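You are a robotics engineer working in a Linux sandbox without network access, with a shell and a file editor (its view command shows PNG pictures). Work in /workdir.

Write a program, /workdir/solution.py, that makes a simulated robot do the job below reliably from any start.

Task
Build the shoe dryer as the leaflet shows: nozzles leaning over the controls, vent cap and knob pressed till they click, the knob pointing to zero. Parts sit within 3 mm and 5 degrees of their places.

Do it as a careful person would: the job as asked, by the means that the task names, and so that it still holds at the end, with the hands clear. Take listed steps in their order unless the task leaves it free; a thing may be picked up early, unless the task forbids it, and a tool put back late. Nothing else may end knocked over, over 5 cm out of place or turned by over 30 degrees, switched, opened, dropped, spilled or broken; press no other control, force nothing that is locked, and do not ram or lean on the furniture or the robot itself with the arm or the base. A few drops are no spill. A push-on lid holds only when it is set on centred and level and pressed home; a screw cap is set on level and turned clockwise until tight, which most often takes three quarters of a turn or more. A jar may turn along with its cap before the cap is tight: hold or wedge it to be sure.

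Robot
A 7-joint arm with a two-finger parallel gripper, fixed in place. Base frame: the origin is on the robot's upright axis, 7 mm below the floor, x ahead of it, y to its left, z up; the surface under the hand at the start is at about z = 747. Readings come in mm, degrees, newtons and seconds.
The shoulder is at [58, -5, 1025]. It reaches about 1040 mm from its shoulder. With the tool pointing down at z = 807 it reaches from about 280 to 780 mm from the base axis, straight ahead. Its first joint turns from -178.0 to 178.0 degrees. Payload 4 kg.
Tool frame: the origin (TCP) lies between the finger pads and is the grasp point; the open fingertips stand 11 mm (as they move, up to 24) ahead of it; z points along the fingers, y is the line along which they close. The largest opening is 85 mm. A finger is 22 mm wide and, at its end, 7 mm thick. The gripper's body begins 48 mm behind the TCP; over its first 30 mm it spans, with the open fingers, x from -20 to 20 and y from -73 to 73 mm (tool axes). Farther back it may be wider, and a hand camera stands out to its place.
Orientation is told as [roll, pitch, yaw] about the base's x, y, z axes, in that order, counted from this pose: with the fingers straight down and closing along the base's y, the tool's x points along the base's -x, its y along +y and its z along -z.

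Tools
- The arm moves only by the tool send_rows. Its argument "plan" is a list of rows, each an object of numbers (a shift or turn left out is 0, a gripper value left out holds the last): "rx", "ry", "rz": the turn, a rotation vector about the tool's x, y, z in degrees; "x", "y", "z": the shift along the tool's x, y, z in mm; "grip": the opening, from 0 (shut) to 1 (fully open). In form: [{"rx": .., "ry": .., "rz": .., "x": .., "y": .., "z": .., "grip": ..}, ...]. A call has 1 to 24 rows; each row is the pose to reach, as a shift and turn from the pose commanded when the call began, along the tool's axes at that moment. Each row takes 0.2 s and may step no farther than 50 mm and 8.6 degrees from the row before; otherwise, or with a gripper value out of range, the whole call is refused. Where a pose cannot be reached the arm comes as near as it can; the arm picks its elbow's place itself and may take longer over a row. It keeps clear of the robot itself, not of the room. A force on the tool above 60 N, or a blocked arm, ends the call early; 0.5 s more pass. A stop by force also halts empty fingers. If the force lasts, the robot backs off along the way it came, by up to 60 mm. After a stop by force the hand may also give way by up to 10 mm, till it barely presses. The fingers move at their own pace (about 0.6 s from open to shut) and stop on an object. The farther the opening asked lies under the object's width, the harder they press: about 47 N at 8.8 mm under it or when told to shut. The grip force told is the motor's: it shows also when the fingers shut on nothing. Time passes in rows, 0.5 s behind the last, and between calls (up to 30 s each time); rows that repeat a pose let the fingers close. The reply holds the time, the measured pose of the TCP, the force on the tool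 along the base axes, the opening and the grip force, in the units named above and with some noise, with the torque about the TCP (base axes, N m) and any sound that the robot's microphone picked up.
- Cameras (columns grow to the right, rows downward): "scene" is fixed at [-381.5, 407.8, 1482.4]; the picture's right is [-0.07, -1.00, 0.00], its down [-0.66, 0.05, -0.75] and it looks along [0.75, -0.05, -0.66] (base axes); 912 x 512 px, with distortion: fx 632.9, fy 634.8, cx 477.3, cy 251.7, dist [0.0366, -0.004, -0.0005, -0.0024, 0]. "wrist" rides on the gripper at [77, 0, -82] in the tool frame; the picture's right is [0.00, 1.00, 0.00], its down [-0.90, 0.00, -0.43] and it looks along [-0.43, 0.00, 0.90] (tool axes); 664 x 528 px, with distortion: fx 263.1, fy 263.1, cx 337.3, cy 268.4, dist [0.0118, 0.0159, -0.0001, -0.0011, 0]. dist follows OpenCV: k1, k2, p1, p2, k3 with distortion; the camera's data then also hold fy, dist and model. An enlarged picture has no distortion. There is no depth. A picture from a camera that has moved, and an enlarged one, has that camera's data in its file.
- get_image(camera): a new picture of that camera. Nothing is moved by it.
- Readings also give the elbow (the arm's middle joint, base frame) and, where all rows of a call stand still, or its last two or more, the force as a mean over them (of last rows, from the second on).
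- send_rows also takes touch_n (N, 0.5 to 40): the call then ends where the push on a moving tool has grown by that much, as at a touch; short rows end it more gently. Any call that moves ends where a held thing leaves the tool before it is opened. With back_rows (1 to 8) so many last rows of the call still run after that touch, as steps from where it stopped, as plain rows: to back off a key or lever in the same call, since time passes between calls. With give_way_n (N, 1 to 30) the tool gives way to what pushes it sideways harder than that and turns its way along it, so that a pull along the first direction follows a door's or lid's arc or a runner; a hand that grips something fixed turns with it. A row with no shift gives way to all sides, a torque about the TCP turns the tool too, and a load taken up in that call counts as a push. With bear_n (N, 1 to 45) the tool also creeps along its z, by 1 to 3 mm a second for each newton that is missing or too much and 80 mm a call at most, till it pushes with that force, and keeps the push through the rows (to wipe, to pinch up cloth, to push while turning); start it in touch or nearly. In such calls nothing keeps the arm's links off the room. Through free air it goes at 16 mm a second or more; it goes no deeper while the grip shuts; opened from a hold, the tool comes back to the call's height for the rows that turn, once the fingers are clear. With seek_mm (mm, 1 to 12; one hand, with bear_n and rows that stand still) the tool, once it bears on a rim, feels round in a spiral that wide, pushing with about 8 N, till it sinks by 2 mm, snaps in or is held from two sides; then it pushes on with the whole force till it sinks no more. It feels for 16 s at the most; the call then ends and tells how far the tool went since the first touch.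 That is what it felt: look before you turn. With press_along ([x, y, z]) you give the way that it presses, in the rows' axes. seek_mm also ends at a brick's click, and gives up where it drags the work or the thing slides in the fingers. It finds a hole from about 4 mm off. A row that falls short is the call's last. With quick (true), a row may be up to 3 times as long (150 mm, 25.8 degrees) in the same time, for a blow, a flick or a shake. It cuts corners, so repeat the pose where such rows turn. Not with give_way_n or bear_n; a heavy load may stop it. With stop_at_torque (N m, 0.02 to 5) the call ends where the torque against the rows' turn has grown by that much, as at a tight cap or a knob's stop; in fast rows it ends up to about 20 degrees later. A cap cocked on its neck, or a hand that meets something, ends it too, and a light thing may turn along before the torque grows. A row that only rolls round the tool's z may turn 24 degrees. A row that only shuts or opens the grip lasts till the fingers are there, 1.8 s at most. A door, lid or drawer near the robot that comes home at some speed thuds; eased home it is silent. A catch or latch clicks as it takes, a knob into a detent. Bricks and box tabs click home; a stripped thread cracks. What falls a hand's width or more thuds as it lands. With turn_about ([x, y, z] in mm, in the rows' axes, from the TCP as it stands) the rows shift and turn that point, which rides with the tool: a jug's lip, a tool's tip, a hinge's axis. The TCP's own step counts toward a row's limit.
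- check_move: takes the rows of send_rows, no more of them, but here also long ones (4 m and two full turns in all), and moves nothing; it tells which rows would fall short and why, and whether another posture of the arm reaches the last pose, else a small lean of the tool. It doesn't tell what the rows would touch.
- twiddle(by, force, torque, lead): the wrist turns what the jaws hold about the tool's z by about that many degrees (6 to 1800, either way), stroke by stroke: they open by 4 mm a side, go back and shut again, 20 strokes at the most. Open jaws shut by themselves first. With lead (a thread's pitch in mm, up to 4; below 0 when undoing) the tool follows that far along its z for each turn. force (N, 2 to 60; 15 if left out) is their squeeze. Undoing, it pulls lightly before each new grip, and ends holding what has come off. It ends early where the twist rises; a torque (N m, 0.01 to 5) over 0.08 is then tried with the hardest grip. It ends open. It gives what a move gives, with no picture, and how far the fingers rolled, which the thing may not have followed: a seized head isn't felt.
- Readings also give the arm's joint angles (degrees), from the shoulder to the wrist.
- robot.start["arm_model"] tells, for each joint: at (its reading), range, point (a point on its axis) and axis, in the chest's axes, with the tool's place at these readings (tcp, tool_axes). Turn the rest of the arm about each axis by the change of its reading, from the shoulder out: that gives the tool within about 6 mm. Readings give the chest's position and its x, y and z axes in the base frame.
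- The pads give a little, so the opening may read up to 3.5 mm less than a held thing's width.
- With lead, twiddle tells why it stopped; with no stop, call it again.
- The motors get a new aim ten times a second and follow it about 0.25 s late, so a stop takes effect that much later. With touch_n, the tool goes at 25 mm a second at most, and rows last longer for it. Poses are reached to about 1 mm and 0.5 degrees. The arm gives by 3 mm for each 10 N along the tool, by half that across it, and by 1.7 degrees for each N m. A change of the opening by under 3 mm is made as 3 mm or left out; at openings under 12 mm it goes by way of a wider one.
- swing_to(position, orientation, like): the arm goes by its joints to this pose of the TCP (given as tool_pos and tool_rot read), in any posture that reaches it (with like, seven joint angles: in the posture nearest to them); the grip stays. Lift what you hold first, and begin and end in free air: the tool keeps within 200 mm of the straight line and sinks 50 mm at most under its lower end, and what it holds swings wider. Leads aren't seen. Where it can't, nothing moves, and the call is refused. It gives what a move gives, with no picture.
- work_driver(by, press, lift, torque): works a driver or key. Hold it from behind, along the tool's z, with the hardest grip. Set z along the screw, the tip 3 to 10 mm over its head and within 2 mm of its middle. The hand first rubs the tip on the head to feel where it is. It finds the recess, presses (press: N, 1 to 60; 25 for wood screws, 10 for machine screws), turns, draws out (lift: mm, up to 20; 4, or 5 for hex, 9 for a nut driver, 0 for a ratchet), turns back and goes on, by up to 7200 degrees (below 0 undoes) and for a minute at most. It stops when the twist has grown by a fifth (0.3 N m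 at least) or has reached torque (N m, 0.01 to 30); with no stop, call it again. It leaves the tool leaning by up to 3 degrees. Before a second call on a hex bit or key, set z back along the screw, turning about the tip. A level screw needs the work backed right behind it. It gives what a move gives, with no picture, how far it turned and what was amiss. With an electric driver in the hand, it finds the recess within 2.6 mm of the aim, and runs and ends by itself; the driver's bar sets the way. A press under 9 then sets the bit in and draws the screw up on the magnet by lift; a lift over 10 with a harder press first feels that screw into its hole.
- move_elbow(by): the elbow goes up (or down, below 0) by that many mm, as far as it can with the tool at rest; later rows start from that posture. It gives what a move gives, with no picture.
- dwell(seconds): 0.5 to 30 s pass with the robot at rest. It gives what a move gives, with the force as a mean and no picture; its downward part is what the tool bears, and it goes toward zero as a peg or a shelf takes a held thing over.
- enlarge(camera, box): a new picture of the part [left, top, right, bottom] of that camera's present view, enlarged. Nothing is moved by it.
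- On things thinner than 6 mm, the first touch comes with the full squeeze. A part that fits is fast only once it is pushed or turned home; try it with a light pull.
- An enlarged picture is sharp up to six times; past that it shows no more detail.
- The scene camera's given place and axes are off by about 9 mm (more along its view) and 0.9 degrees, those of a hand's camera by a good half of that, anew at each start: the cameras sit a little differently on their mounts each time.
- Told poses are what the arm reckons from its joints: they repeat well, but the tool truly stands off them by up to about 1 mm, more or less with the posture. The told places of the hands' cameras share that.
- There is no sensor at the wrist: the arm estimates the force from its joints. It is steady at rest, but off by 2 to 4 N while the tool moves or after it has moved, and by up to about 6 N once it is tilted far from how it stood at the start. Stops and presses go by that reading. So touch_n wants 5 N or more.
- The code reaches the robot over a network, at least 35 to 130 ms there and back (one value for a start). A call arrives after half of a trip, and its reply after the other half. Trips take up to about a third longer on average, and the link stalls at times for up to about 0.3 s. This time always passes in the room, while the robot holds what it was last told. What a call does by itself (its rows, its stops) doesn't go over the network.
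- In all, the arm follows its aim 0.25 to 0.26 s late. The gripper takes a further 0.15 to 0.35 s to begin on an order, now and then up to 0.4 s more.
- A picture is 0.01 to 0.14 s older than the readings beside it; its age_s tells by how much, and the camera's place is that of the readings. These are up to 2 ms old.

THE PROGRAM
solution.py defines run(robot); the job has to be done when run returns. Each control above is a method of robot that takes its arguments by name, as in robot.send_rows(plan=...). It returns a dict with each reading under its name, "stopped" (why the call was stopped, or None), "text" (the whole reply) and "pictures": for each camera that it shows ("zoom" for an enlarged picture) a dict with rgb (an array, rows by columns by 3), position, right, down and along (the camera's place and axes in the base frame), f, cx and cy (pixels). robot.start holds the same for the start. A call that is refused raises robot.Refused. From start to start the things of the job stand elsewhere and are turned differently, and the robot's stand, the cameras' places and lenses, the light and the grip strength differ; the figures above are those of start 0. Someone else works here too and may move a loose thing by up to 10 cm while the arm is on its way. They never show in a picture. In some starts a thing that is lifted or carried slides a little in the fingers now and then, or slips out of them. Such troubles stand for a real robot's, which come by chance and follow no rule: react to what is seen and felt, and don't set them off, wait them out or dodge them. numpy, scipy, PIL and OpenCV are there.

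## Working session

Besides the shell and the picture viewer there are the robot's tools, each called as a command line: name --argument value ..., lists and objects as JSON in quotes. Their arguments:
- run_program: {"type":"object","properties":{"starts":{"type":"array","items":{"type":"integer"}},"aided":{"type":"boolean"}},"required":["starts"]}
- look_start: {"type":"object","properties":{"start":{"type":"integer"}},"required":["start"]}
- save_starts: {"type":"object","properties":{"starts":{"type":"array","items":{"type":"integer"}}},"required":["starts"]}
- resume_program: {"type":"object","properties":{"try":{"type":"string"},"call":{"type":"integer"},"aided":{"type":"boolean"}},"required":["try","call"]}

Start 0 reads:
time: 0.0
tool_pos: [442.4, 130.1, 1062.8]
tool_rot: [0.0, 0.0, -0.1]
ft_force: [0.0, 0.0, 0.0]
torque: [0.0, 0.0, 0.0]
width: 85.2
gripper_force: 0.2
joint angles: [-22.6, 22.9, -60.4, 86.9, 19.9, 81.9, 141.3]
elbow: [203.4, -69.0, 1415.0]
chest position: [-0.1, -0.2, 1024.8]
chest axes: [[1.0, -0.0005, 0.0], [0.0005, 1.0, 0.0], [0.0, 0.0, 1.0]]
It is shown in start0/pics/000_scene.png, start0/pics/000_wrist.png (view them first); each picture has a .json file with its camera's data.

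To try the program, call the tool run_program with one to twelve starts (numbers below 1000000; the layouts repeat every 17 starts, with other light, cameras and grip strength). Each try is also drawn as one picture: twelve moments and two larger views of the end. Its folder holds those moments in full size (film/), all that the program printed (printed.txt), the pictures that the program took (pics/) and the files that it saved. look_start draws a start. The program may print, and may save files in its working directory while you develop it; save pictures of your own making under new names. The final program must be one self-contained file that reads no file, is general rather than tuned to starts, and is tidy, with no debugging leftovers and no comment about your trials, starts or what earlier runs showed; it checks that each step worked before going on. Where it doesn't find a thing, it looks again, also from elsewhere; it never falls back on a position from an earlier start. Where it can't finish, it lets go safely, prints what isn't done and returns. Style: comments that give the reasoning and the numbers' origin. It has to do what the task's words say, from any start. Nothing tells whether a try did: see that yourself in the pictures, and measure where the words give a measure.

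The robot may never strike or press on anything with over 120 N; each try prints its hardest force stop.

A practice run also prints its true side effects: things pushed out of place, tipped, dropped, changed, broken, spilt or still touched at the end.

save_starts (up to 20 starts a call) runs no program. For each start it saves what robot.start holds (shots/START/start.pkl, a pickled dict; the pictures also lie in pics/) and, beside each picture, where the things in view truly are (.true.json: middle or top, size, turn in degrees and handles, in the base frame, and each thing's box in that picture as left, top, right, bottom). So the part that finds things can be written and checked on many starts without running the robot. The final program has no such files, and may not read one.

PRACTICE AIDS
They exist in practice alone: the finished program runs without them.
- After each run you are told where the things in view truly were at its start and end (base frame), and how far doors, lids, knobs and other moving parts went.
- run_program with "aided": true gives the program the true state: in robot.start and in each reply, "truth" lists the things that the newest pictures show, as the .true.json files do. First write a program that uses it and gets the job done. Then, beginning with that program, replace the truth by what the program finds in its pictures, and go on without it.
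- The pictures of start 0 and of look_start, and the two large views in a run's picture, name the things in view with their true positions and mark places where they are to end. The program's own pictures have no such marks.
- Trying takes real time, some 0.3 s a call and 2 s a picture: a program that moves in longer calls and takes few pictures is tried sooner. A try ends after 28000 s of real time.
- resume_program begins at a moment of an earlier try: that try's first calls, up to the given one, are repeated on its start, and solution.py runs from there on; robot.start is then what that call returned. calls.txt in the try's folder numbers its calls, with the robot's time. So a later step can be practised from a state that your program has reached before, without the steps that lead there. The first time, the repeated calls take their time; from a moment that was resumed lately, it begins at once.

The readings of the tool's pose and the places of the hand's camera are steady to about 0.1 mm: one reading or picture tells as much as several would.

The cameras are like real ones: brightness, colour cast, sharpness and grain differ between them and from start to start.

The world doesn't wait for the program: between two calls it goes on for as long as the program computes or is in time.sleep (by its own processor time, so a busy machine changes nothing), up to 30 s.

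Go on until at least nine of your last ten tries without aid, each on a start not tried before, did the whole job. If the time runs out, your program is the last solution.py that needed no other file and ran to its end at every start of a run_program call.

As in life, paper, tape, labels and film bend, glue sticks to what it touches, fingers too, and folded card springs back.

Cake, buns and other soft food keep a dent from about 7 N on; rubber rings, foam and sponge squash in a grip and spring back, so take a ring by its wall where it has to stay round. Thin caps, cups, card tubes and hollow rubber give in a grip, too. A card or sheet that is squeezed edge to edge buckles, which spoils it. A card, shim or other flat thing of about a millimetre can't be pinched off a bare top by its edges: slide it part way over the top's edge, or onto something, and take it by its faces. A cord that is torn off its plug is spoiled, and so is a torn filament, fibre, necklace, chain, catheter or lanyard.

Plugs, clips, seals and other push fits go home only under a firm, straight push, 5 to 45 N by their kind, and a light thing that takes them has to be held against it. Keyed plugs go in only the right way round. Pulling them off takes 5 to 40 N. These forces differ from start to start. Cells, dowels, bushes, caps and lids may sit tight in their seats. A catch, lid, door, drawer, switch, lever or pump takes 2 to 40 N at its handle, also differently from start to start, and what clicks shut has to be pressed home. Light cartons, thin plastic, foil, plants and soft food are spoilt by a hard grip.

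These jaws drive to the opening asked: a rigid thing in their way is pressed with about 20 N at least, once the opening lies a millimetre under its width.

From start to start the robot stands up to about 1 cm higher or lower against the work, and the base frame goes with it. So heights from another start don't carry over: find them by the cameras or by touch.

```bash
cd /workdir && ls -laR . | head -50 && cat start0/pics/*.json; nproc; python3 -c "import cv2, scipy, numpy; print(cv2.__version__, scipy.__version__, numpy.__version__)"
```

```text
.:
total 16
drwxr-xr-x  4 agent agent 4096 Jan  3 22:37 .
drwxr-xr-x 22 root  root  4096 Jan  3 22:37 ..
drwxr-xr-x  2 agent agent 4096 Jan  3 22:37 pics
drwxr-xr-x  3 agent agent 4096 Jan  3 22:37 start0

./pics:
total 8
drwxr-xr-x 2 agent agent 4096 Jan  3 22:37 .
drwxr-xr-x 4 agent agent 4096 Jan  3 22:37 ..

./start0:
total 12
drwxr-xr-x 3 agent agent 4096 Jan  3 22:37 .
drwxr-xr-x 4 agent agent 4096 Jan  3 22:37 ..
drwxr-xr-x 2 agent agent 4096 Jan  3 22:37 pics

./start0/pics:
total 1084
drwxr-xr-x 2 agent agent   4096 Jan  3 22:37 .
drwxr-xr-x 3 agent agent   4096 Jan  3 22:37 ..
-rw-r--r-- 1 agent agent    277 Jan  1  1970 000_scene.json
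-rw-r--r-- 1 agent agent 631574 Jan  1  1970 000_scene.png
-rw-r--r-- 1 agent agent    273 Jan  1  1970 000_wrist.json
-rw-r--r-- 1 agent agent 455958 Jan  1  1970 000_wrist.png
{"position": [-381.5, 407.8, 1482.4], "right": [-0.0702, -0.9975, 0.0], "down": [-0.6633, 0.0467, -0.7469], "along": [0.7451, -0.0525, -0.6649], "f": 632.9, "cx": 477.3, "cy": 251.7, "fy": 634.8, "dist": [0.0366, -0.004, -0.0005, -0.0024, 0], "model": "radial", "age_s": 0.023}{"position": [364.4, 131.2, 1144.6], "right": [0.0025, 1.0, 0.0004], "down": [0.9024, -0.0024, 0.4308], "along": [0.4308, -0.0007, -0.9024], "f": 263.1, "cx": 337.3, "cy": 268.4, "fy": 263.1, "dist": [0.0118, 0.0159, -0.0001, -0.0011, 0], "model": "radial", "age_s": 0.022}2
4.12.0 1.16.1 2.3.5
```

View /workdir/start0/pics/000_scene.png

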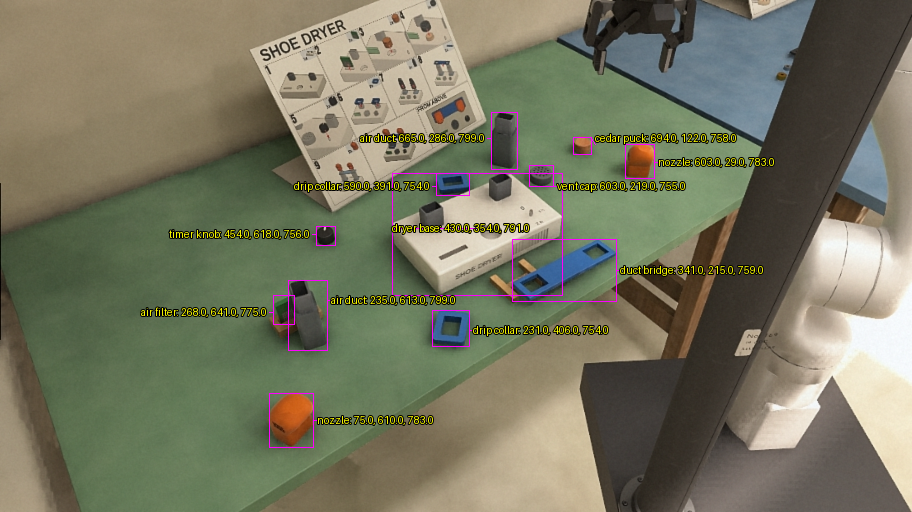

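View /workdir/start0/pics/000_wrist.png

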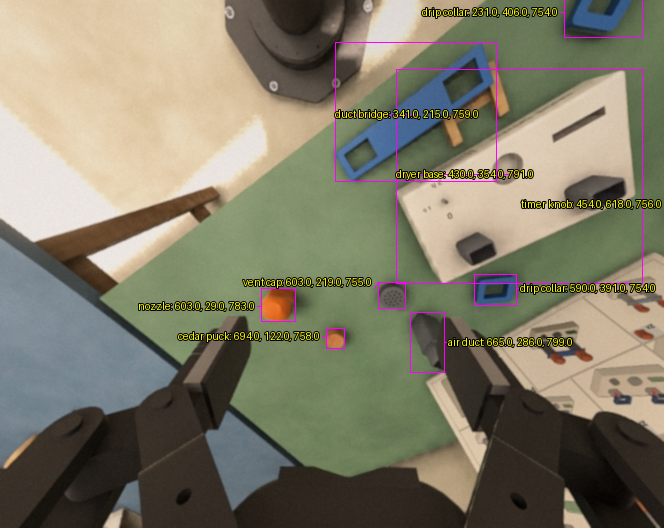

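save_starts --starts '[0,1,2,3,4,5,6,7,8,9,10,11,12,13,14,15,16]'

```text
shots/0: start.pkl, pics/000_scene.true.json, pics/000_wrist.true.json
shots/1: start.pkl, pics/000_scene.true.json, pics/000_wrist.true.json
shots/2: start.pkl, pics/000_scene.true.json, pics/000_wrist.true.json
shots/3: start.pkl, pics/000_scene.true.json, pics/000_wrist.true.json
shots/4: start.pkl, pics/000_scene.true.json, pics/000_wrist.true.json
shots/5: start.pkl, pics/000_scene.true.json, pics/000_wrist.true.json
shots/6: start.pkl, pics/000_scene.true.json, pics/000_wrist.true.json
shots/7: start.pkl, pics/000_scene.true.json, pics/000_wrist.true.json
shots/8: start.pkl, pics/000_scene.true.json, pics/000_wrist.true.json
shots/9: start.pkl, pics/000_scene.true.json, pics/000_wrist.true.json
shots/10: start.pkl, pics/000_scene.true.json, pics/000_wrist.true.json
shots/11: start.pkl, pics/000_scene.true.json, pics/000_wrist.true.json
shots/12: start.pkl, pics/000_scene.true.json, pics/000_wrist.true.json
shots/13: start.pkl, pics/000_scene.true.json, pics/000_wrist.true.json
shots/14: start.pkl, pics/000_scene.true.json, pics/000_wrist.true.json
shots/15: start.pkl, pics/000_scene.true.json, pics/000_wrist.true.json
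shots/16: start.pkl, pics/000_scene.true.json, pics/000_wrist.true.json
```

```bash
cd /workdir && cat > solution.py <<'E'
import numpy as np, pickle
from PIL import Image
def run(robot):
    s=robot.start
    for k,v in s.items():
        if k!='pictures': print(k,v)
    for i,b in enumerate([[245,0,495,215],[250,30,370,130],[330,0,450,100],[280,90,400,190],[370,50,490,160],[380,160,630,310],[250,260,350,360],[240,380,340,460],[480,100,670,200],[300,215,350,255],[420,300,480,355]]):
        r=robot.enlarge(camera='scene',box=b)
        print({k:v for k,v in r['pictures']['zoom'].items() if k!='rgb'}, r['pictures']['zoom']['rgb'].shape)
    print(r['text'])
E
```

```text
(no output)
```

run_program --starts '[0]' --aided true

```text
start 0: the program ran to its end; ended at 1 s after 11 calls; force stops 0; side effects: none; picture: runs/002_start0/film.png
truly, at the start (base frame, mm): dryer base middle [430.0, 354.0, 791.0], turned -59.0 degrees; drip collar middle [231.0, 406.0, 754.0], turned 169.0 degrees; air duct middle [235.0, 613.0, 799.0], turned -160.0 degrees; nozzle middle [75.0, 610.0, 783.0], turned -35.0 degrees; drip collar middle [590.0, 391.0, 754.0], turned 97.0 degrees; air duct middle [665.0, 286.0, 799.0], turned 66.0 degrees; nozzle middle [603.0, 29.0, 783.0], turned -98.0 degrees; duct bridge middle [341.0, 215.0, 759.0], turned -56.0 degrees; air filter middle [268.0, 641.0, 775.0], turned -56.0 degrees; cedar puck middle [694.0, 122.0, 758.0], turned -15.0 degrees; vent cap middle [603.0, 219.0, 755.0], turned -139.0 degrees; timer knob middle [454.0, 618.0, 756.0], turned -88.0 degrees
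truly, at the end (base frame, mm): dryer base middle [430.0, 354.0, 791.0], turned -59.0 degrees; drip collar middle [231.0, 406.0, 754.0], turned 169.0 degrees; air duct middle [235.0, 613.0, 799.0], turned -160.0 degrees; nozzle middle [75.0, 610.0, 783.0], turned -35.0 degrees; drip collar middle [590.0, 391.0, 754.0], turned 97.0 degrees; air duct middle [665.0, 286.0, 799.0], turned 66.0 degrees; nozzle middle [603.0, 29.0, 783.0], turned -98.0 degrees; duct bridge middle [341.0, 215.0, 759.0], turned -56.0 degrees; air filter middle [268.0, 641.0, 775.0], turned -56.0 degrees; cedar puck middle [694.0, 122.0, 758.0], turned -15.0 degrees; vent cap middle [603.0, 219.0, 755.0], turned -139.0 degrees; timer knob middle [454.0, 618.0, 756.0], turned -88.0 degrees
), 'right': array([-0.0702, -0.9975,  0.    ]), 'down': array([-0.6633,  0.0467, -0.7469]), 'along': array([ 0.7451, -0.0525, -0.6649]), 'f': 3276.4, 'cx': 1314.5, 'cy': 1136.6, 'age_s': 0.033} (514, 912, 3)
{'position': array([-381.5,  407.8, 1482.4]), 'right': array([-0.0702, -0.9975,  0.    ]), 'down': array([-0.6633,  0.0467, -0.7469]), 'along': array([ 0.7451, -0.0525, -0.6649]), 'f': 3287.2, 'cx': 905.8, 'cy': 1295.1, 'age_s': 0.02} (514, 912, 3)
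{'position': array([-381.5,  407.8, 1482.4]), 'right': array([-0.0702, -0.9975,  0.    ]), 'down': array([-0.6633,  0.0467, -0.7469]), 'along': array([ 0.7451, -0.0525, -0.6649]), 'f': 3270.9, 'cx': 1161.3, 'cy': 829.9, 'age_s': 0.04} (514, 912, 3)
{'position': array([-381.5,  407.8, 1482.4]), 'right': array([-0.0702, -0.9975,  0.    ]), 'down': array([-0.6633,  0.0467, -0.7469]), 'along': array([ 0.7451, -0.0525, -0.6649]), 'f': 2978.5, 'cx': 677.5, 'cy': 942.6, 'age_s': 0.027} (514, 912, 3)
{'position': array([-381.5,  407.8, 1482.4]), 'right': array([-0.0702, -0.9975,  0.    ]), 'down': array([-0.6633,  0.0467, -0.7469]), 'along': array([ 0.7451, -0.0525, -0.6649]), 'f': 2174.7, 'cx': 360.5, 'cy': 313.9, 'age_s': 0.037} (514, 912, 3)
{'position': array([-381.5,  407.8, 1482.4]), 'right': array([-0.0702, -0.9975,  0.    ]), 'down': array([-0.6633,  0.0467, -0.7469]), 'along': array([ 0.7451, -0.0525, -0.6649]), 'f': 3273.6, 'cx': 1367.5, 'cy': -43.0, 'age_s': 0.024} (514, 912, 3)
{'position': array([-381.5,  407.8, 1482.4]), 'right': array([-0.0702, -0.9975,  0.    ]), 'down': array([-0.6633,  0.0467, -0.7469]), 'along': array([ 0.7451, -0.0525, -0.6649]), 'f': 4091.2, 'cx': 1656.4, 'cy': -820.9, 'age_s': 0.044} (514, 912, 3)
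{'position': array([-381.5,  407.8, 1482.4]), 'right': array([-0.0702, -0.9975,  0.    ]), 'down': array([-0.6633,  0.0467, -0.7469]), 'along': array([ 0.7451, -0.0525, -0.6649]), 'f': 3042.3, 'cx': -13.1, 'cy': 743.0, 'age_s': 0.031} (514, 912, 3)
{'position': array([-381.5,  407.8, 1482.4]), 'right': array([-0.0702, -0.9975,  0.    ]), 'down': array([-0.6633,  0.0467, -0.7469]), 'along': array([ 0.7451, -0.0525, -0.6649]), 'f': 8174.0, 'cx': 2414.7, 'cy': 471.3, 'age_s': 0.018} (514, 912, 3)
{'position': array([-381.5,  407.8, 1482.4]), 'right': array([-0.0702, -0.9975,  0.    ]), 'down': array([-0.6633,  0.0467, -0.7469]), 'along': array([ 0.7451, -0.0525, -0.6649]), 'f': 5934.7, 'cx': 711.7, 'cy': -451.6, 'age_s': 0.028} (514, 912, 3)
9.38 times; it has an f, cx and cy of its own
```

```bash
cd /workdir && ls -R runs/002_start0 | head -60; cut -c1-6000 runs/002_start0/printed.txt | head -30; python3 -m json.tool --compact shots/0/pics/000_scene.true.json
```

```text
runs/002_start0:
calls.txt
film
film.png
pics
printed.txt
solution.py

runs/002_start0/film:
00_0s.png
01_0s.png
02_0s.png
03_0s.png
04_0s.png
05_0s.png
06_1s.png
07_1s.png
08_1s.png
09_1s.png
10_1s.png
11_1s.png

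runs/002_start0/pics:
000_scene.json
000_scene.png
000_wrist.json
000_wrist.png
001_zoom.json
001_zoom.png
002_zoom.json
002_zoom.png
003_zoom.json
003_zoom.png
004_zoom.json
004_zoom.png
005_zoom.json
005_zoom.png
006_zoom.json
006_zoom.png
007_zoom.json
007_zoom.png
008_zoom.json
008_zoom.png
009_zoom.json
009_zoom.png
010_zoom.json
010_zoom.png
011_zoom.json
011_zoom.png
stopped None
text time: 0.0
tool_pos: [442.4, 130.1, 1062.8]
tool_rot: [0.0, 0.0, -0.1]
ft_force: [0.0, 0.0, 0.0]
torque: [0.0, 0.0, 0.0]
width: 85.2
gripper_force: 0.2
joint angles: [-22.6, 22.9, -60.4, 86.9, 19.9, 81.9, 141.3]
elbow: [203.4, -69.0, 1415.0]
chest position: [-0.1, -0.2, 1024.8]
chest axes: [[1.0, -0.0005, 0.0], [0.0005, 1.0, 0.0], [0.0, 0.0, 1.0]]
time 0.0
tool_pos [442.4, 130.1, 1062.8]
tool_rot [0.0, 0.0, -0.1]
ft_force [0.0, 0.0, 0.0]
torque [0.0, 0.0, 0.0]
width 85.2
gripper_force 0.2
joint angles [-22.6, 22.9, -60.4, 86.9, 19.9, 81.9, 141.3]
elbow [203.4, -69.0, 1415.0]
chest position [-0.1, -0.2, 1024.8]
chest axes [[1.0, -0.0005, 0.0], [0.0005, 1.0, 0.0], [0.0, 0.0, 1.0]]
truth [{'name': 'dryer base', 'centre': [430.0, 354.0, 791.0], 'size': [250.0, 150.0, 88.0], 'yaw': -59.0, 'tilt': 0, 'foot_top_z': [747.0, 835.0]}, {'name': 'drip collar', 'centre': [231.0, 406.0, 754.0], 'size': [58.0, 48.0, 14.0], 'yaw': 169.0, 'tilt': 0, 'foot_top_z': [747.0, 761.0]}, {'name': 'air duct', 'centre': [235.0, 613.0, 799.0], 'size': [44.0, 34.0, 105.0], 'yaw': -160.0, 'tilt': 0, 'foot_top_z': [747.0, 852.0]}, {'name': 'nozzle', 'centre': [75.0, 610.0, 783.0], 'size': [46.0, 55.0, 72.0], 'yaw': -35.0, 'tilt': 0, 'foot_top_z': [747.0, 819.0]}, {'name': 'drip collar', 'centre': [590.0, 391.0, 754.0], 'size': [58.0, 48.0, 14.0], 'yaw': 97.0, 'tilt': 0, 'foot_top_z': [747.0, 761.0]}, {'name': 'air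 duct', 'centre': [665.0, 286.0, 799.0], 'size': [44.0, 34.0, 105.0], 'yaw': 66.0, 'tilt': 0, 'foot_top_z': [747.0, 852.0]}, {'name': 'nozzle', 'centre': [603.0, 29.0, 783.0], 'size': [46.0, 55.0, 72.0], 'yaw': -98.0, 'tilt': 0, 'foot_top_z': [747.0, 819.0]}, {'name': 'duct bridge', 'centre': [341.0, 215.0, 759.0], 'size': [198.0, 44.0, 8.0], 'yaw': -56.0, 'tilt': 5, 'foot_top_z': [747.0, 772.0]}, {'name': 'air filter', 'centre': [268.0, 641.0, 775.0], 'size': [50.0, 8.0, 48.0], 'yaw': -56.0, 'tilt': 0, 'foot_top_z': [751.0, 799.0]}, {'name': 'cedar puck', 'centre': [694.0, 122.0, 758.0], 'size': [34.0, 34.0, 22.0], 'yaw': -15.0, 'tilt': 0, 'foot_top_z': [747.0, 769.0]}, {'name': 'vent cap', 'centre': [603.0, 219.0, 755.0], 'size': [44.0, 44.0, 17.0], 'yaw': -139.0, 'tilt': 0, 'foot_top_z': [747.0, 764.0]}, {'name': 'timer knob', 'centre': [454.0, 618.0, 756.0], 'size': [30.0, 30.0, 18.0], 'yaw': -88.0, 'tilt': 0, 'foot_top_z': [747.0, 765.0]}]
arm_model {'at': [-22.62, 22.85, -60.35, 86.85, 19.95, 81.86, 141.33], 'range': [[-175.0, 175.0], [-126.0, 126.0], [-175.0, 175.0], [2.0, 145.0], [-175.0, 175.0], [-117.0, 117.0], [-175.0, 175.0]], 'point': [[60.0, 0.0, -128.4], [57.9, -5.0, 0.0], [130.9, -42.3, 193.9], [202.8, -68.8, 389.9], [360.5, 64.8, 362.6], [442.4, 130.4, 347.6], [442.3, 130.5, 180.2]], 'axis': [[0.0, 0.0, 1.0], [0.3846, 0.9231, 0.0], [-0.3585, 0.1494, -0.9215], [-0.549, 0.7646, 0.3375], [-0.7736, -0.6178, 0.1412], [-0.624, 0.7814, -0.0003], [-0.0004, 0.0, 1.0]], 'slides': [False, False, False, False, False, False, False], 'tcp': [442.4, 130.5, 38.1], 'tool_axes': [[-1.0, 0.0011, -0.0004], [0.0011, 1.0, 0.0], [0.0004, 0.0, -1.0]]}
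{'position': array([-381.5,  407.8, 1482.4]), 'right': array([-0.0702, -0.9975,  0.    ]), 'down': array([-0.6633,  0.0467, -0.7469]), 'along': array([ 0.7451, -0.0525, -0.6649]), 'f': 1525.9, 'cx': 712.4, 'cy': 601.3, 'age_s': 0.046} (514, 912, 3)
{'position': array([-381.5,  407.8, 1482.4]), 'right': array([-0.0702, -0.9975,  0.    ]), 'down': array([-0.6633,  0.0467, -0.7469]), 'along': array([ 0.7451, -0.0525, -0.6649]), 'f': 3276.4, 'cx': 1314.5, 'cy': 1136.6, 'age_s': 0.033} (514, 912, 3)
{'position': array([-381.5,  407.8, 1482.4]), 'right': array([-0.0702, -0.9975,  0.    ]), 'down': array([-0.6633,  0.0467, -0.7469]), 'along': array([ 0.7451, -0.0525, -0.6649]), 'f': 3287.2, 'cx': 905.8, 'cy': 1295.1, 'age_s': 0.02} (514, 912, 3)
{'position': array([-381.5,  407.8, 1482.4]), 'right': array([-0.0702, -0.9975,  0.    ]), 'down': array([-0.6633,  0.0467, -0.7469]), 'along': array([ 0.7451, -0.0525, -0.6649]), 'f': 3270.9, 'cx': 1161.3, 'cy': 829.9, 'age_s': 0.04} (514, 912, 3)
{'position': array([-381.5,  407.8, 1482.4]), 'right': array([-0.0702, -0.9975,  0.    ]), 'down': array([-0.6633,  0.0467, -0.7469]), 'along': array([ 0.7451, -0.0525, -0.6649]), 'f': 2978.5, 'cx': 677.5, 'cy': 942.6, 'age_s': 0.027} (514, 912, 3)
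{"time_s":0.0,"things":[{"name":"dryer base","centre":[430.0,354.0,791.0],"size":[250.0,150.0,88.0],"yaw":-59.0,"tilt":0,"foot_top_z":[747.0,835.0],"box":[392,173,562,295]},{"name":"drip collar","centre":[231.0,406.0,754.0],"size":[58.0,48.0,14.0],"yaw":169.0,"tilt":0,"foot_top_z":[747.0,761.0],"box":[432,310,469,346]},{"name":"air duct","centre":[235.0,613.0,799.0],"size":[44.0,34.0,105.0],"yaw":-160.0,"tilt":0,"foot_top_z":[747.0,852.0],"box":[288,280,327,350]},{"name":"nozzle","centre":[75.0,610.0,783.0],"size":[46.0,55.0,72.0],"yaw":-35.0,"tilt":0,"foot_top_z":[747.0,819.0],"box":[269,393,313,447]},{"name":"drip collar","centre":[590.0,391.0,754.0],"size":[58.0,48.0,14.0],"yaw":97.0,"tilt":0,"foot_top_z":[747.0,761.0],"box":[436,173,469,195]},{"name":"air duct","centre":[665.0,286.0,799.0],"size":[44.0,34.0,105.0],"yaw":66.0,"tilt":0,"foot_top_z":[747.0,852.0],"box":[491,112,517,169]},{"name":"nozzle","centre":[603.0,29.0,783.0],"size":[46.0,55.0,72.0],"yaw":-98.0,"tilt":0,"foot_top_z":[747.0,819.0],"box":[625,144,654,178]},{"name":"duct bridge","centre":[341.0,215.0,759.0],"size":[198.0,44.0,8.0],"yaw":-56.0,"tilt":5,"foot_top_z":[747.0,772.0],"box":[512,239,616,301]},{"name":"air filter","centre":[268.0,641.0,775.0],"size":[50.0,8.0,48.0],"yaw":-56.0,"tilt":0,"foot_top_z":[751.0,799.0],"box":[273,295,294,324]},{"name":"cedar puck","centre":[694.0,122.0,758.0],"size":[34.0,34.0,22.0],"yaw":-15.0,"tilt":0,"foot_top_z":[747.0,769.0],"box":[573,137,591,154]},{"name":"vent cap","centre":[603.0,219.0,755.0],"size":[44.0,44.0,17.0],"yaw":-139.0,"tilt":0,"foot_top_z":[747.0,764.0],"box":[529,165,553,186]},{"name":"timer knob","centre":[454.0,618.0,756.0],"size":[30.0,30.0,18.0],"yaw":-88.0,"tilt":0,"foot_top_z":[747.0,765.0],"box":[316,226,335,245]}]}
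```

View /workdir/runs/002_start0/film.png

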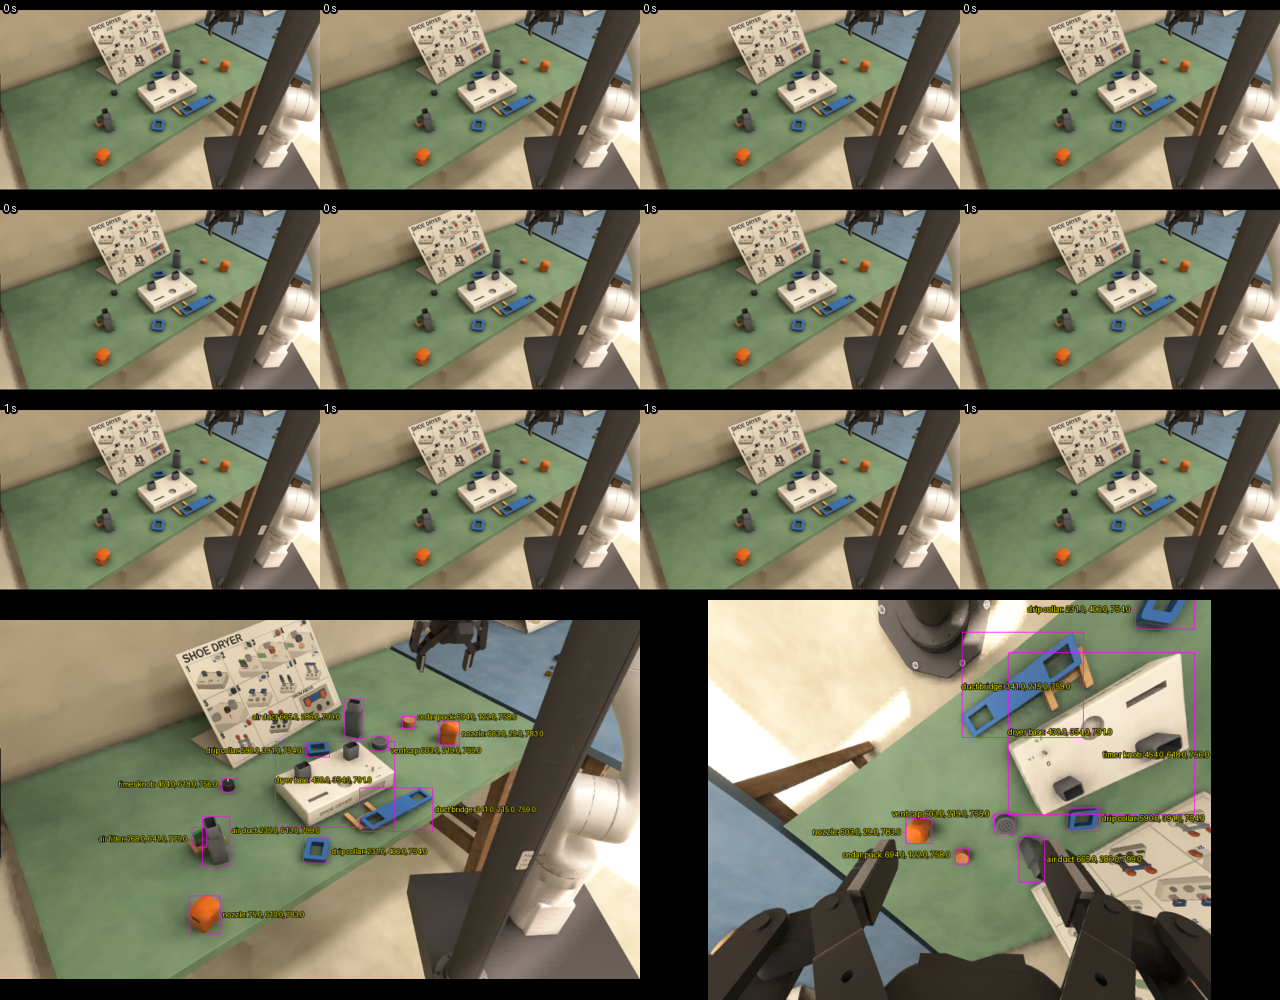

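View /workdir/runs/002_start0/pics/001_zoom.png

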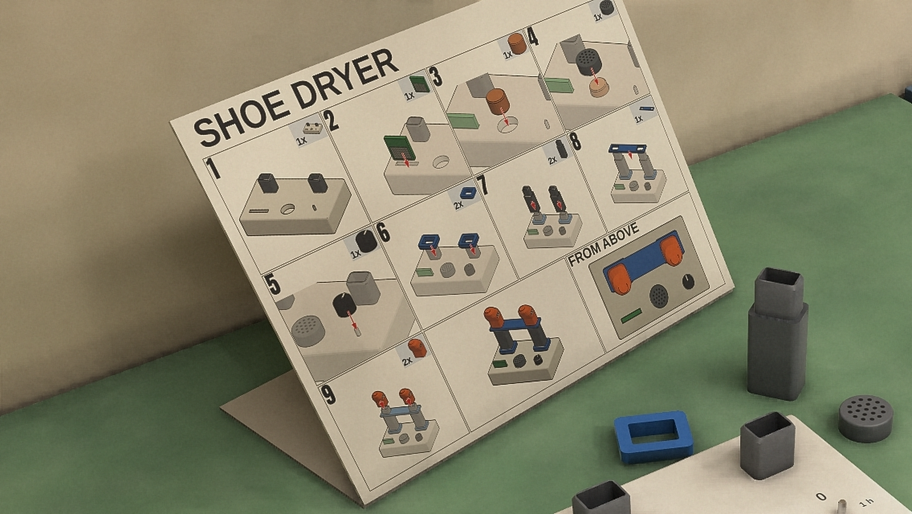

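```bash
cd /workdir && cat > mont.py <<'E'
import sys
from PIL import Image
# usage: mont.py out cols scale files...
out,cols,sc=sys.argv[1],int(sys.argv[2]),float(sys.argv[3])
ims=[Image.open(f).convert('RGB') for f in sys.argv[4:]]
ims=[i.resize((int(i.width*sc),int(i.height*sc)),Image.LANCZOS) for i in ims]
w=max(i.width for i in ims);h=max(i.height for i in ims)
M=Image.new('RGB',(w*cols,h*((len(ims)+cols-1)//cols)))
for k,i in enumerate(ims): M.paste(i,((k%cols)*w,(k//cols)*h))
M.save(out)
E
P=runs/002_start0/pics; python3 mont.py pics/m.png 2 1 $P/00[2-5]_zoom.png; python3 mont.py pics/m2.png 2 0.9 $P/00[6-9]_zoom.png $P/01*_zoom.png
```

```text
(no output)
```

View /workdir/pics/m.png

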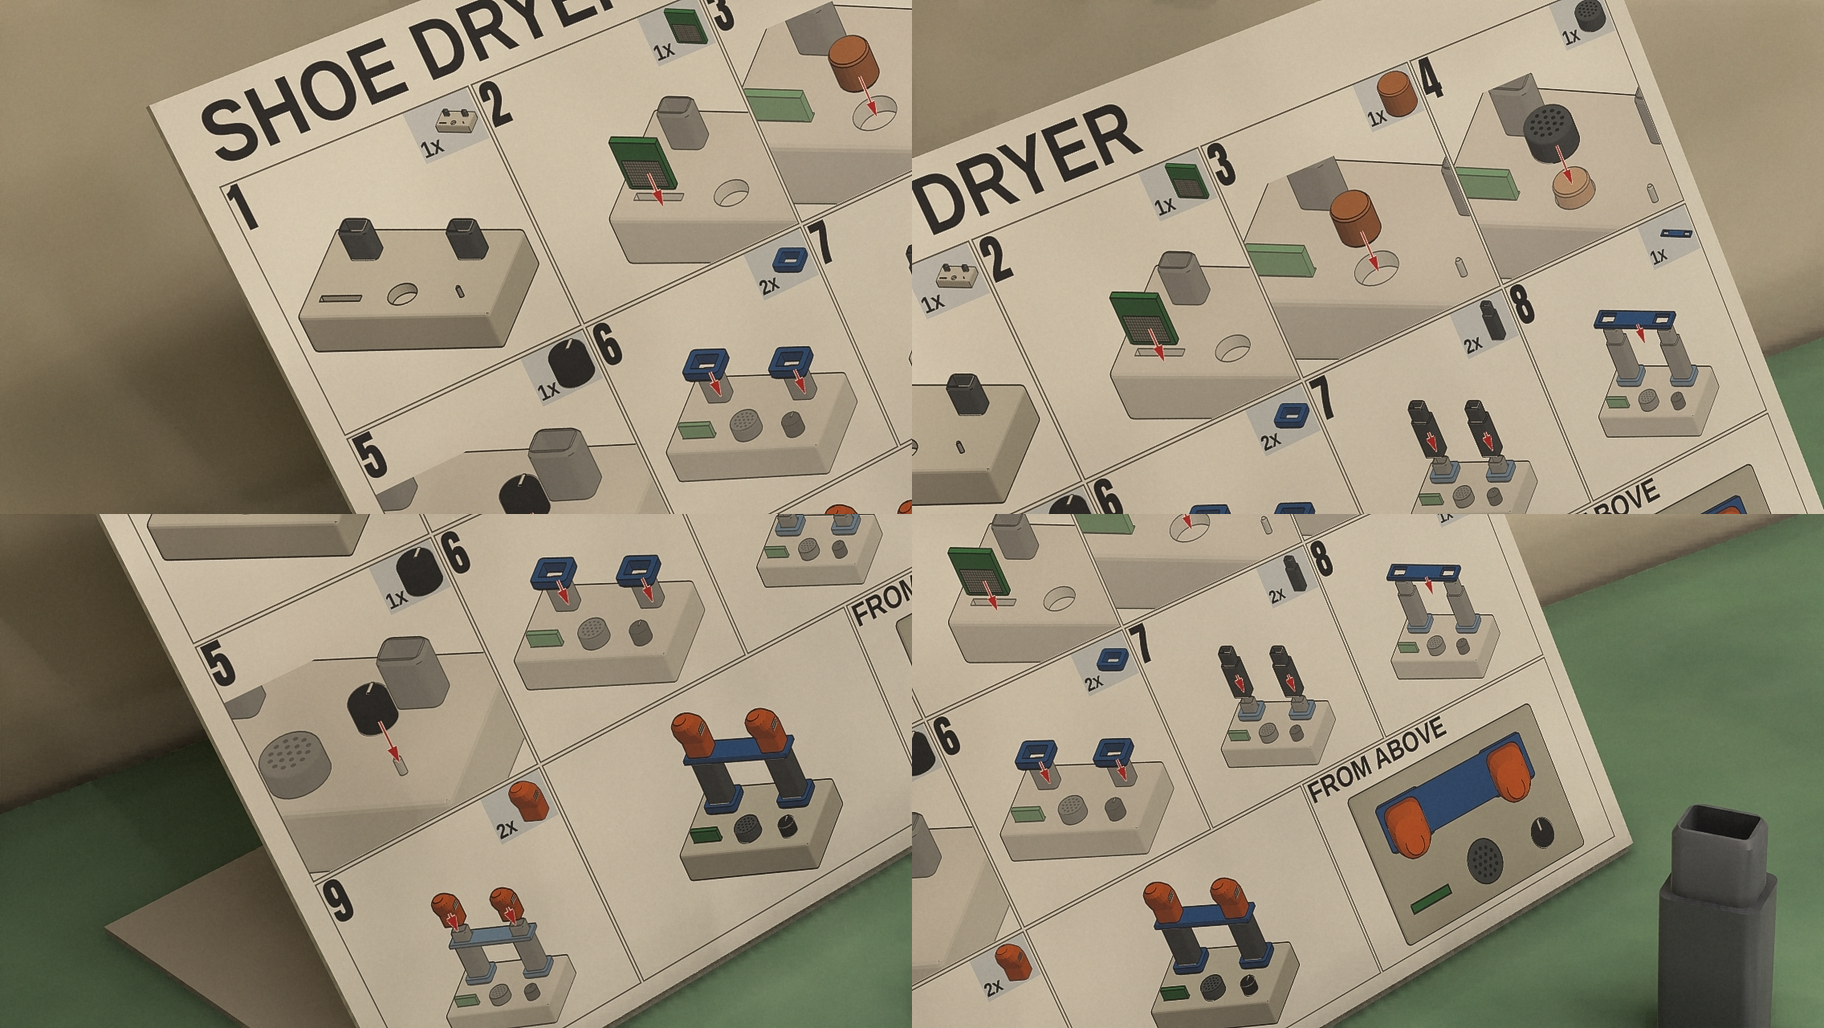

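View /workdir/pics/m2.png

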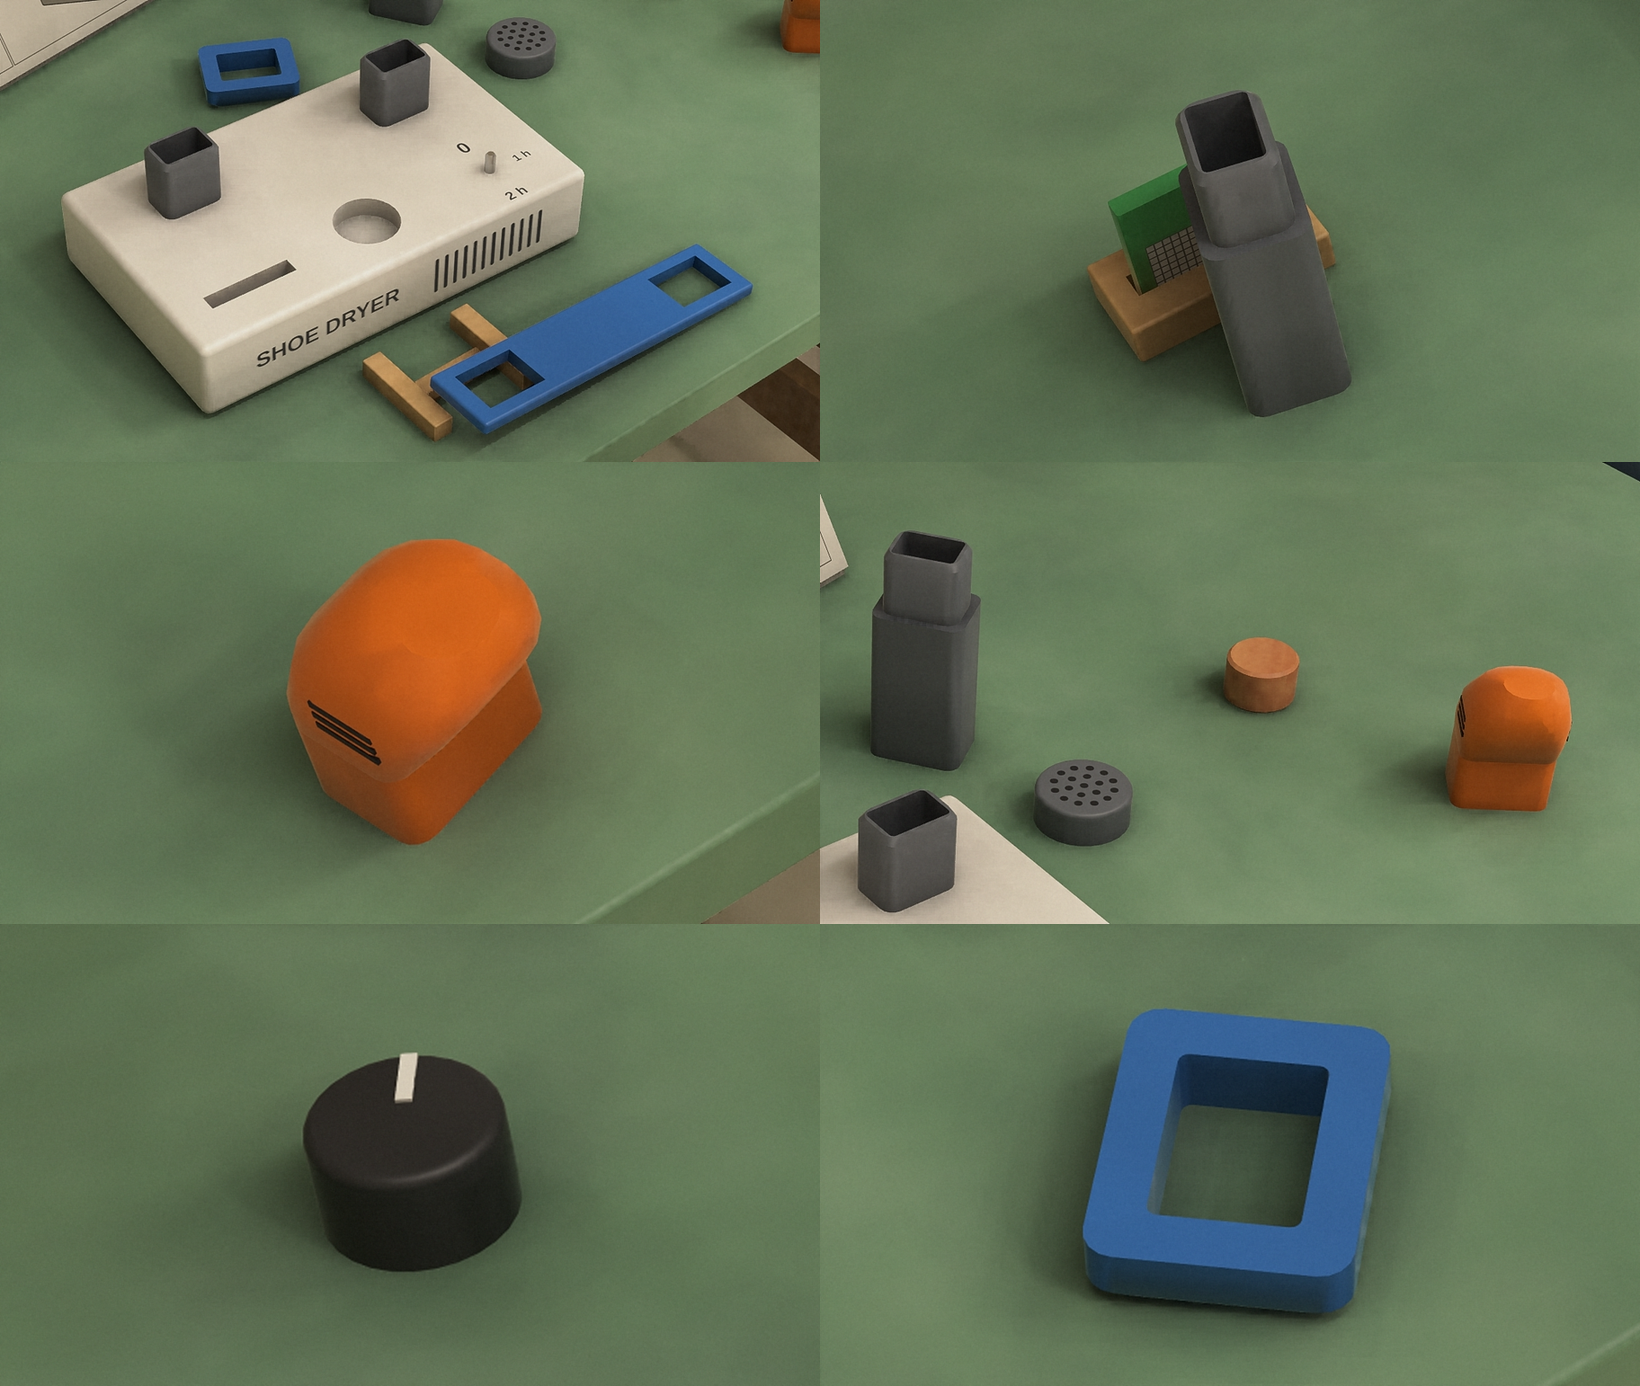

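```bash
cd /workdir && python3 mont.py pics/m.png 3 0.7 $(for i in 1 2 3 4 5 6 7 8 9; do echo shots/$i/pics/000_scene.png; done); python3 mont.py pics/m2.png 3 0.7 $(for i in 10 11 12 13 14 15 16 0; do echo shots/$i/pics/000_scene.png; done)
python3 - <<'E'
import json,pickle,numpy as np
for i in range(17):
    s=pickle.load(open(f'shots/{i}/start.pkl','rb'))
    t=json.load(open(f'shots/{i}/pics/000_scene.true.json'))['things']
    print(i,s['tool_pos'],s['tool_rot'],s['pictures']['scene']['position'],s['pictures']['scene']['f'],s['pictures']['wrist']['f'],s['chest position'],len(t))
    print('   ',' | '.join(f"{x['name'].split()[-1]} {x['centre'][0]:.0f},{x['centre'][1]:.0f},{x['foot_top_z'][0]:.0f} y{x['yaw']:.0f}"+(f" T{x['tilt']}" if x['tilt'] else '') for x in t))
sz={}
for i in range(17):
    for x in json.load(open(f'shots/{i}/pics/000_scene.true.json'))['things']: sz.setdefault(x['name'],set()).add(tuple(x['size']))
print(sz)
E
```

```text
0 [442.4, 130.1, 1062.8] [0.0, 0.0, -0.1] [-381.5  407.8 1482.4] 632.9 263.1 [-0.1, -0.2, 1024.8] 12
    base 430,354,747 y-59 | collar 231,406,747 y169 | duct 235,613,747 y-160 | nozzle 75,610,747 y-35 | collar 590,391,747 y97 | duct 665,286,747 y66 | nozzle 603,29,747 y-98 | bridge 341,215,747 y-56 T5 | filter 268,641,751 y-56 | puck 694,122,747 y-15 | cap 603,219,747 y-139 | knob 454,618,747 y-88
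1 [451.3, 302.9, 1040.5] [0.1, -0.1, 0.0] [ 572.9 -529.1 1512.9] 523.5 263.1 [-0.0, -0.0, 1025.0] 12
    base 668,238,739 y32 | collar 614,474,739 y-49 | duct 322,499,739 y-138 | nozzle 322,391,739 y-15 | collar 740,-189,739 y161 | duct 865,177,739 y-27 | nozzle 672,31,739 y180 | bridge 449,253,739 y-56 T4 | filter 445,516,743 y-57 | puck 564,75,739 y-124 | cap 831,-28,739 y-103 | knob 519,414,739 y-179
2 [33.3, 458.8, 1035.4] [0.1, 0.1, -0.1] [ 405.1 -365.8 1926.9] 700.3 263.1 [0.1, -0.0, 1024.8] 12
    base 421,431,735 y-48 | collar 264,820,735 y-120 | duct 202,460,735 y-57 | nozzle 312,592,735 y27 | collar 670,120,735 y-98 | duct 545,183,735 y47 | nozzle 618,364,735 y149 | bridge 330,342,747 y-46 | filter 222,645,739 y-49 | puck 615,247,735 y-134 | cap 429,188,735 y-151 | knob 486,599,735 y108
3 [334.8, 315.4, 1031.7] [0.0, 0.0, 0.0] [ 515.8 -293.7 1498.7] 621.1 263.1 [-0.1, -0.1, 1024.9] 11
    base 340,432,741 y-34 | collar 165,527,741 y68 | duct 57,409,741 y4 | nozzle 1,503,741 y-44 | collar 476,211,741 y-43 | duct 546,350,741 y138 | nozzle 548,134,741 y146 | bridge 214,345,741 y-27 T7 | filter 55,620,745 y-33 | puck 631,315,741 y72 | cap 434,550,741 y101
4 [401.9, -223.9, 1095.4] [0.0, 0.0, 0.0] [ 100.  -682.9 1439.5] 700.3 263.1 [0.0, -0.1, 1024.9] 12
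    base 597,34,742 y98 | collar 602,312,742 y178 | duct 577,386,742 y158 | nozzle 424,503,742 y-176 | collar 435,-174,742 y106 | duct 706,-398,742 y-95 | nozzle 653,-208,742 y-120 | bridge 392,123,742 y-71 T4 | filter 509,363,746 y-80 | puck 724,56,742 y-3 | cap 743,-110,742 y-167 | knob 354,316,742 y-103
5 [465.2, -157.0, 1086.3] [0.0, -0.1, 0.0] [  408.4 -1402.2  2320.3] 700.3 263.1 [0.1, -0.2, 1024.8] 11
    base 560,283,731 y-67 | collar 285,390,731 y-45 | nozzle 314,519,731 y-70 | collar 711,141,731 y39 | duct 665,44,731 y-130 | nozzle 591,-22,731 y32 | bridge 381,243,731 y-59 T29 | filter 376,593,735 y-58 | puck 807,197,731 y78 | cap 902,142,731 y-53 | knob 445,525,731 y-14
6 [478.1, 258.1, 1034.4] [0.0, 0.1, 0.3] [ 359.4 -597.2 1542.1] 579.2 263.1 [-0.1, -0.1, 1024.9] 13
    base 570,159,734 y6 | collar 535,413,734 y-128 | duct 489,281,734 y-106 | nozzle 469,568,734 y-59 | collar 690,-110,734 y-170 | duct 393,-15,734 y-79 | nozzle 478,-243,734 y-63 | bridge 351,133,734 y-75 T30 | filter 443,485,738 y-75 | puck 420,-100,734 y-168 | cap 707,19,734 y-159 | knob 680,529,734 y-174 | leaflet 852,189,734 y-67
7 [453.1, 291.0, 1081.8] [0.1, 0.0, -0.1] [-128.6  327.9 1688.5] 546.9 263.1 [-0.0, 0.1, 1025.0] 12
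    base 509,368,731 y63 | collar 323,549,731 y-142 | duct 194,415,731 y-45 | nozzle 308,663,731 y55 | collar 584,181,731 y-41 | duct 315,371,731 y-175 | nozzle 644,286,731 y-80 | bridge 338,248,731 y-32 T7 | filter 120,577,735 y-31 | puck 724,113,731 y-173 | cap 729,333,731 y47 | knob 44,507,731 y-45
8 [106.0, 447.5, 1008.5] [0.0, 0.0, -0.1] [ 540.4 -243.6 1571.6] 598.3 263.1 [0.0, 0.1, 1024.8] 12
    base 410,464,749 y-38 | collar 206,565,749 y133 | duct 255,694,749 y-117 | nozzle 22,521,749 y-135 | collar 576,353,749 y-177 | duct 656,324,749 y25 | nozzle 598,208,749 y156 | bridge 318,343,761 y-32 | filter 124,636,753 y-32 | puck 619,426,749 y151 | cap 677,158,749 y72 | knob 44,649,749 y-37
9 [209.5, 392.3, 1021.0] [0.0, 0.0, 0.0] [ 838.5 -300.1 1900.9] 662.8 263.1 [-0.0, 0.1, 1024.6] 12
    base 438,431,745 y68 | collar 348,589,745 y179 | duct 262,453,745 y-54 | nozzle 180,748,745 y-164 | collar 531,134,745 y56 | duct 572,317,745 y-95 | nozzle 656,304,745 y138 | bridge 342,242,757 y-34 | filter 146,560,749 y-34 | puck 675,172,745 y121 | cap 766,491,745 y89 | knob 172,351,745 y-116
10 [119.3, 357.5, 1100.4] [0.2, 0.0, -0.1] [ 570.1 -234.2 1636.3] 485.5 263.1 [-0.0, -0.1, 1024.9] 12
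    base 476,458,742 y-130 | collar 375,653,742 y-99 | duct 197,529,742 y-165 | nozzle 129,609,742 y-145 | collar 598,285,742 y-109 | duct 489,135,742 y-108 | nozzle 571,11,742 y86 | bridge 347,228,742 y-50 T20 | filter 266,624,746 y-51 | puck 786,240,742 y-152 | cap 659,85,742 y39 | knob 160,670,742 y87
11 [387.1, 262.7, 1102.7] [-0.2, 0.0, 0.2] [ 899.   -75.5 1501.7] 520.5 263.1 [-0.2, -0.2, 1024.9] 12
    base 430,467,744 y-128 | collar 177,566,744 y-154 | duct 307,613,744 y-64 | nozzle 54,741,744 y-11 | collar 555,345,744 y-133 | duct 758,348,744 y-151 | nozzle 562,138,744 y172 | bridge 378,259,744 y-41 T4 | filter 94,614,748 y-33 | puck 555,257,744 y-78 | cap 642,343,744 y85 | knob -16,656,744 y157
12 [409.4, 151.7, 1052.6] [0.1, 0.0, -0.2] [  29.  -598.7 1904.4] 700.3 263.1 [0.1, 0.1, 1024.9] 12
    base 577,82,745 y-83 | collar 639,404,745 y-57 | duct 723,-2,745 y-172 | nozzle 398,506,745 y-56 | collar 757,-179,745 y47 | duct 707,-78,745 y-119 | nozzle 470,-68,745 y-149 | bridge 411,118,745 y-78 T7 | filter 511,423,749 y-80 | puck 499,-170,745 y16 | cap 716,123,745 y-64 | knob 605,286,745 y-143
13 [430.8, 320.3, 1012.2] [0.0, -0.1, -0.1] [ 150.5 -483.  1431.2] 621.6 263.1 [-0.1, -0.1, 1024.8] 13
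    base 476,205,739 y-74 | collar 595,346,739 y-81 | duct 445,438,739 y-53 | nozzle 592,564,739 y73 | collar 645,58,739 y-169 | duct 385,-64,739 y-11 | nozzle 536,-55,739 y-74 | bridge 279,148,739 y-79 T23 | filter 398,532,743 y-80 | puck 643,-166,739 y-109 | cap 358,88,739 y105 | knob 455,640,739 y-23 | leaflet 788,271,739 y-73
14 [296.6, 307.4, 1062.9] [0.0, 0.0, 0.0] [ 632.4 -289.8 1468.2] 700.3 263.1 [0.0, -0.0, 1024.8] 12
    base 408,488,742 y-28 | collar 231,605,742 y97 | duct 132,598,742 y161 | nozzle 49,564,742 y15 | collar 657,406,742 y162 | duct 537,557,742 y-56 | nozzle 520,273,742 y-29 | bridge 311,383,754 y-43 | filter 126,681,746 y-34 | puck 564,381,742 y57 | cap 792,481,742 y-15 | knob 321,687,742 y-71
15 [396.6, 232.6, 1113.7] [0.0, 0.0, -0.1] [ 401.  -327.  1602.5] 700.3 263.1 [0.0, 0.0, 1024.7] 12
    base 331,507,745 y-125 | collar 494,318,745 y-117 | duct 210,680,745 y-69 | nozzle 9,484,745 y-148 | collar 510,105,745 y-164 | duct 487,460,745 y42 | nozzle 672,162,745 y78 | bridge 261,323,745 y-42 T7 | filter 157,618,749 y-44 | puck 530,396,745 y130 | cap 568,267,745 y-79 | knob 97,501,745 y166
16 [320.8, 329.2, 1023.0] [0.0, 0.0, 0.0] [ 557.4 -356.5 1942.7] 680.6 263.1 [0.1, 0.0, 1024.9] 13
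    base 364,398,749 y-33 | collar 133,483,749 y80 | duct 198,618,749 y45 | nozzle 86,719,749 y-79 | collar 642,394,749 y73 | duct 546,153,749 y-88 | nozzle 711,177,749 y180 | bridge 303,266,761 y-38 | filter 121,593,753 y-36 | puck 626,217,749 y-108 | cap 478,204,749 y-53 | knob -27,557,749 y90 | leaflet 487,691,749 y-36
{'dryer base': {(250.0, 150.0, 88.0)}, 'drip collar': {(58.0, 48.0, 14.0)}, 'air duct': {(44.0, 34.0, 105.0)}, 'nozzle': {(46.0, 55.0, 72.0)}, 'duct bridge': {(198.0, 44.0, 8.0)}, 'air filter': {(50.0, 8.0, 48.0)}, 'cedar puck': {(34.0, 34.0, 22.0)}, 'vent cap': {(44.0, 44.0, 17.0)}, 'timer knob': {(30.0, 30.0, 18.0)}, 'leaflet': {(420.0, 193.0, 265.0)}}
```

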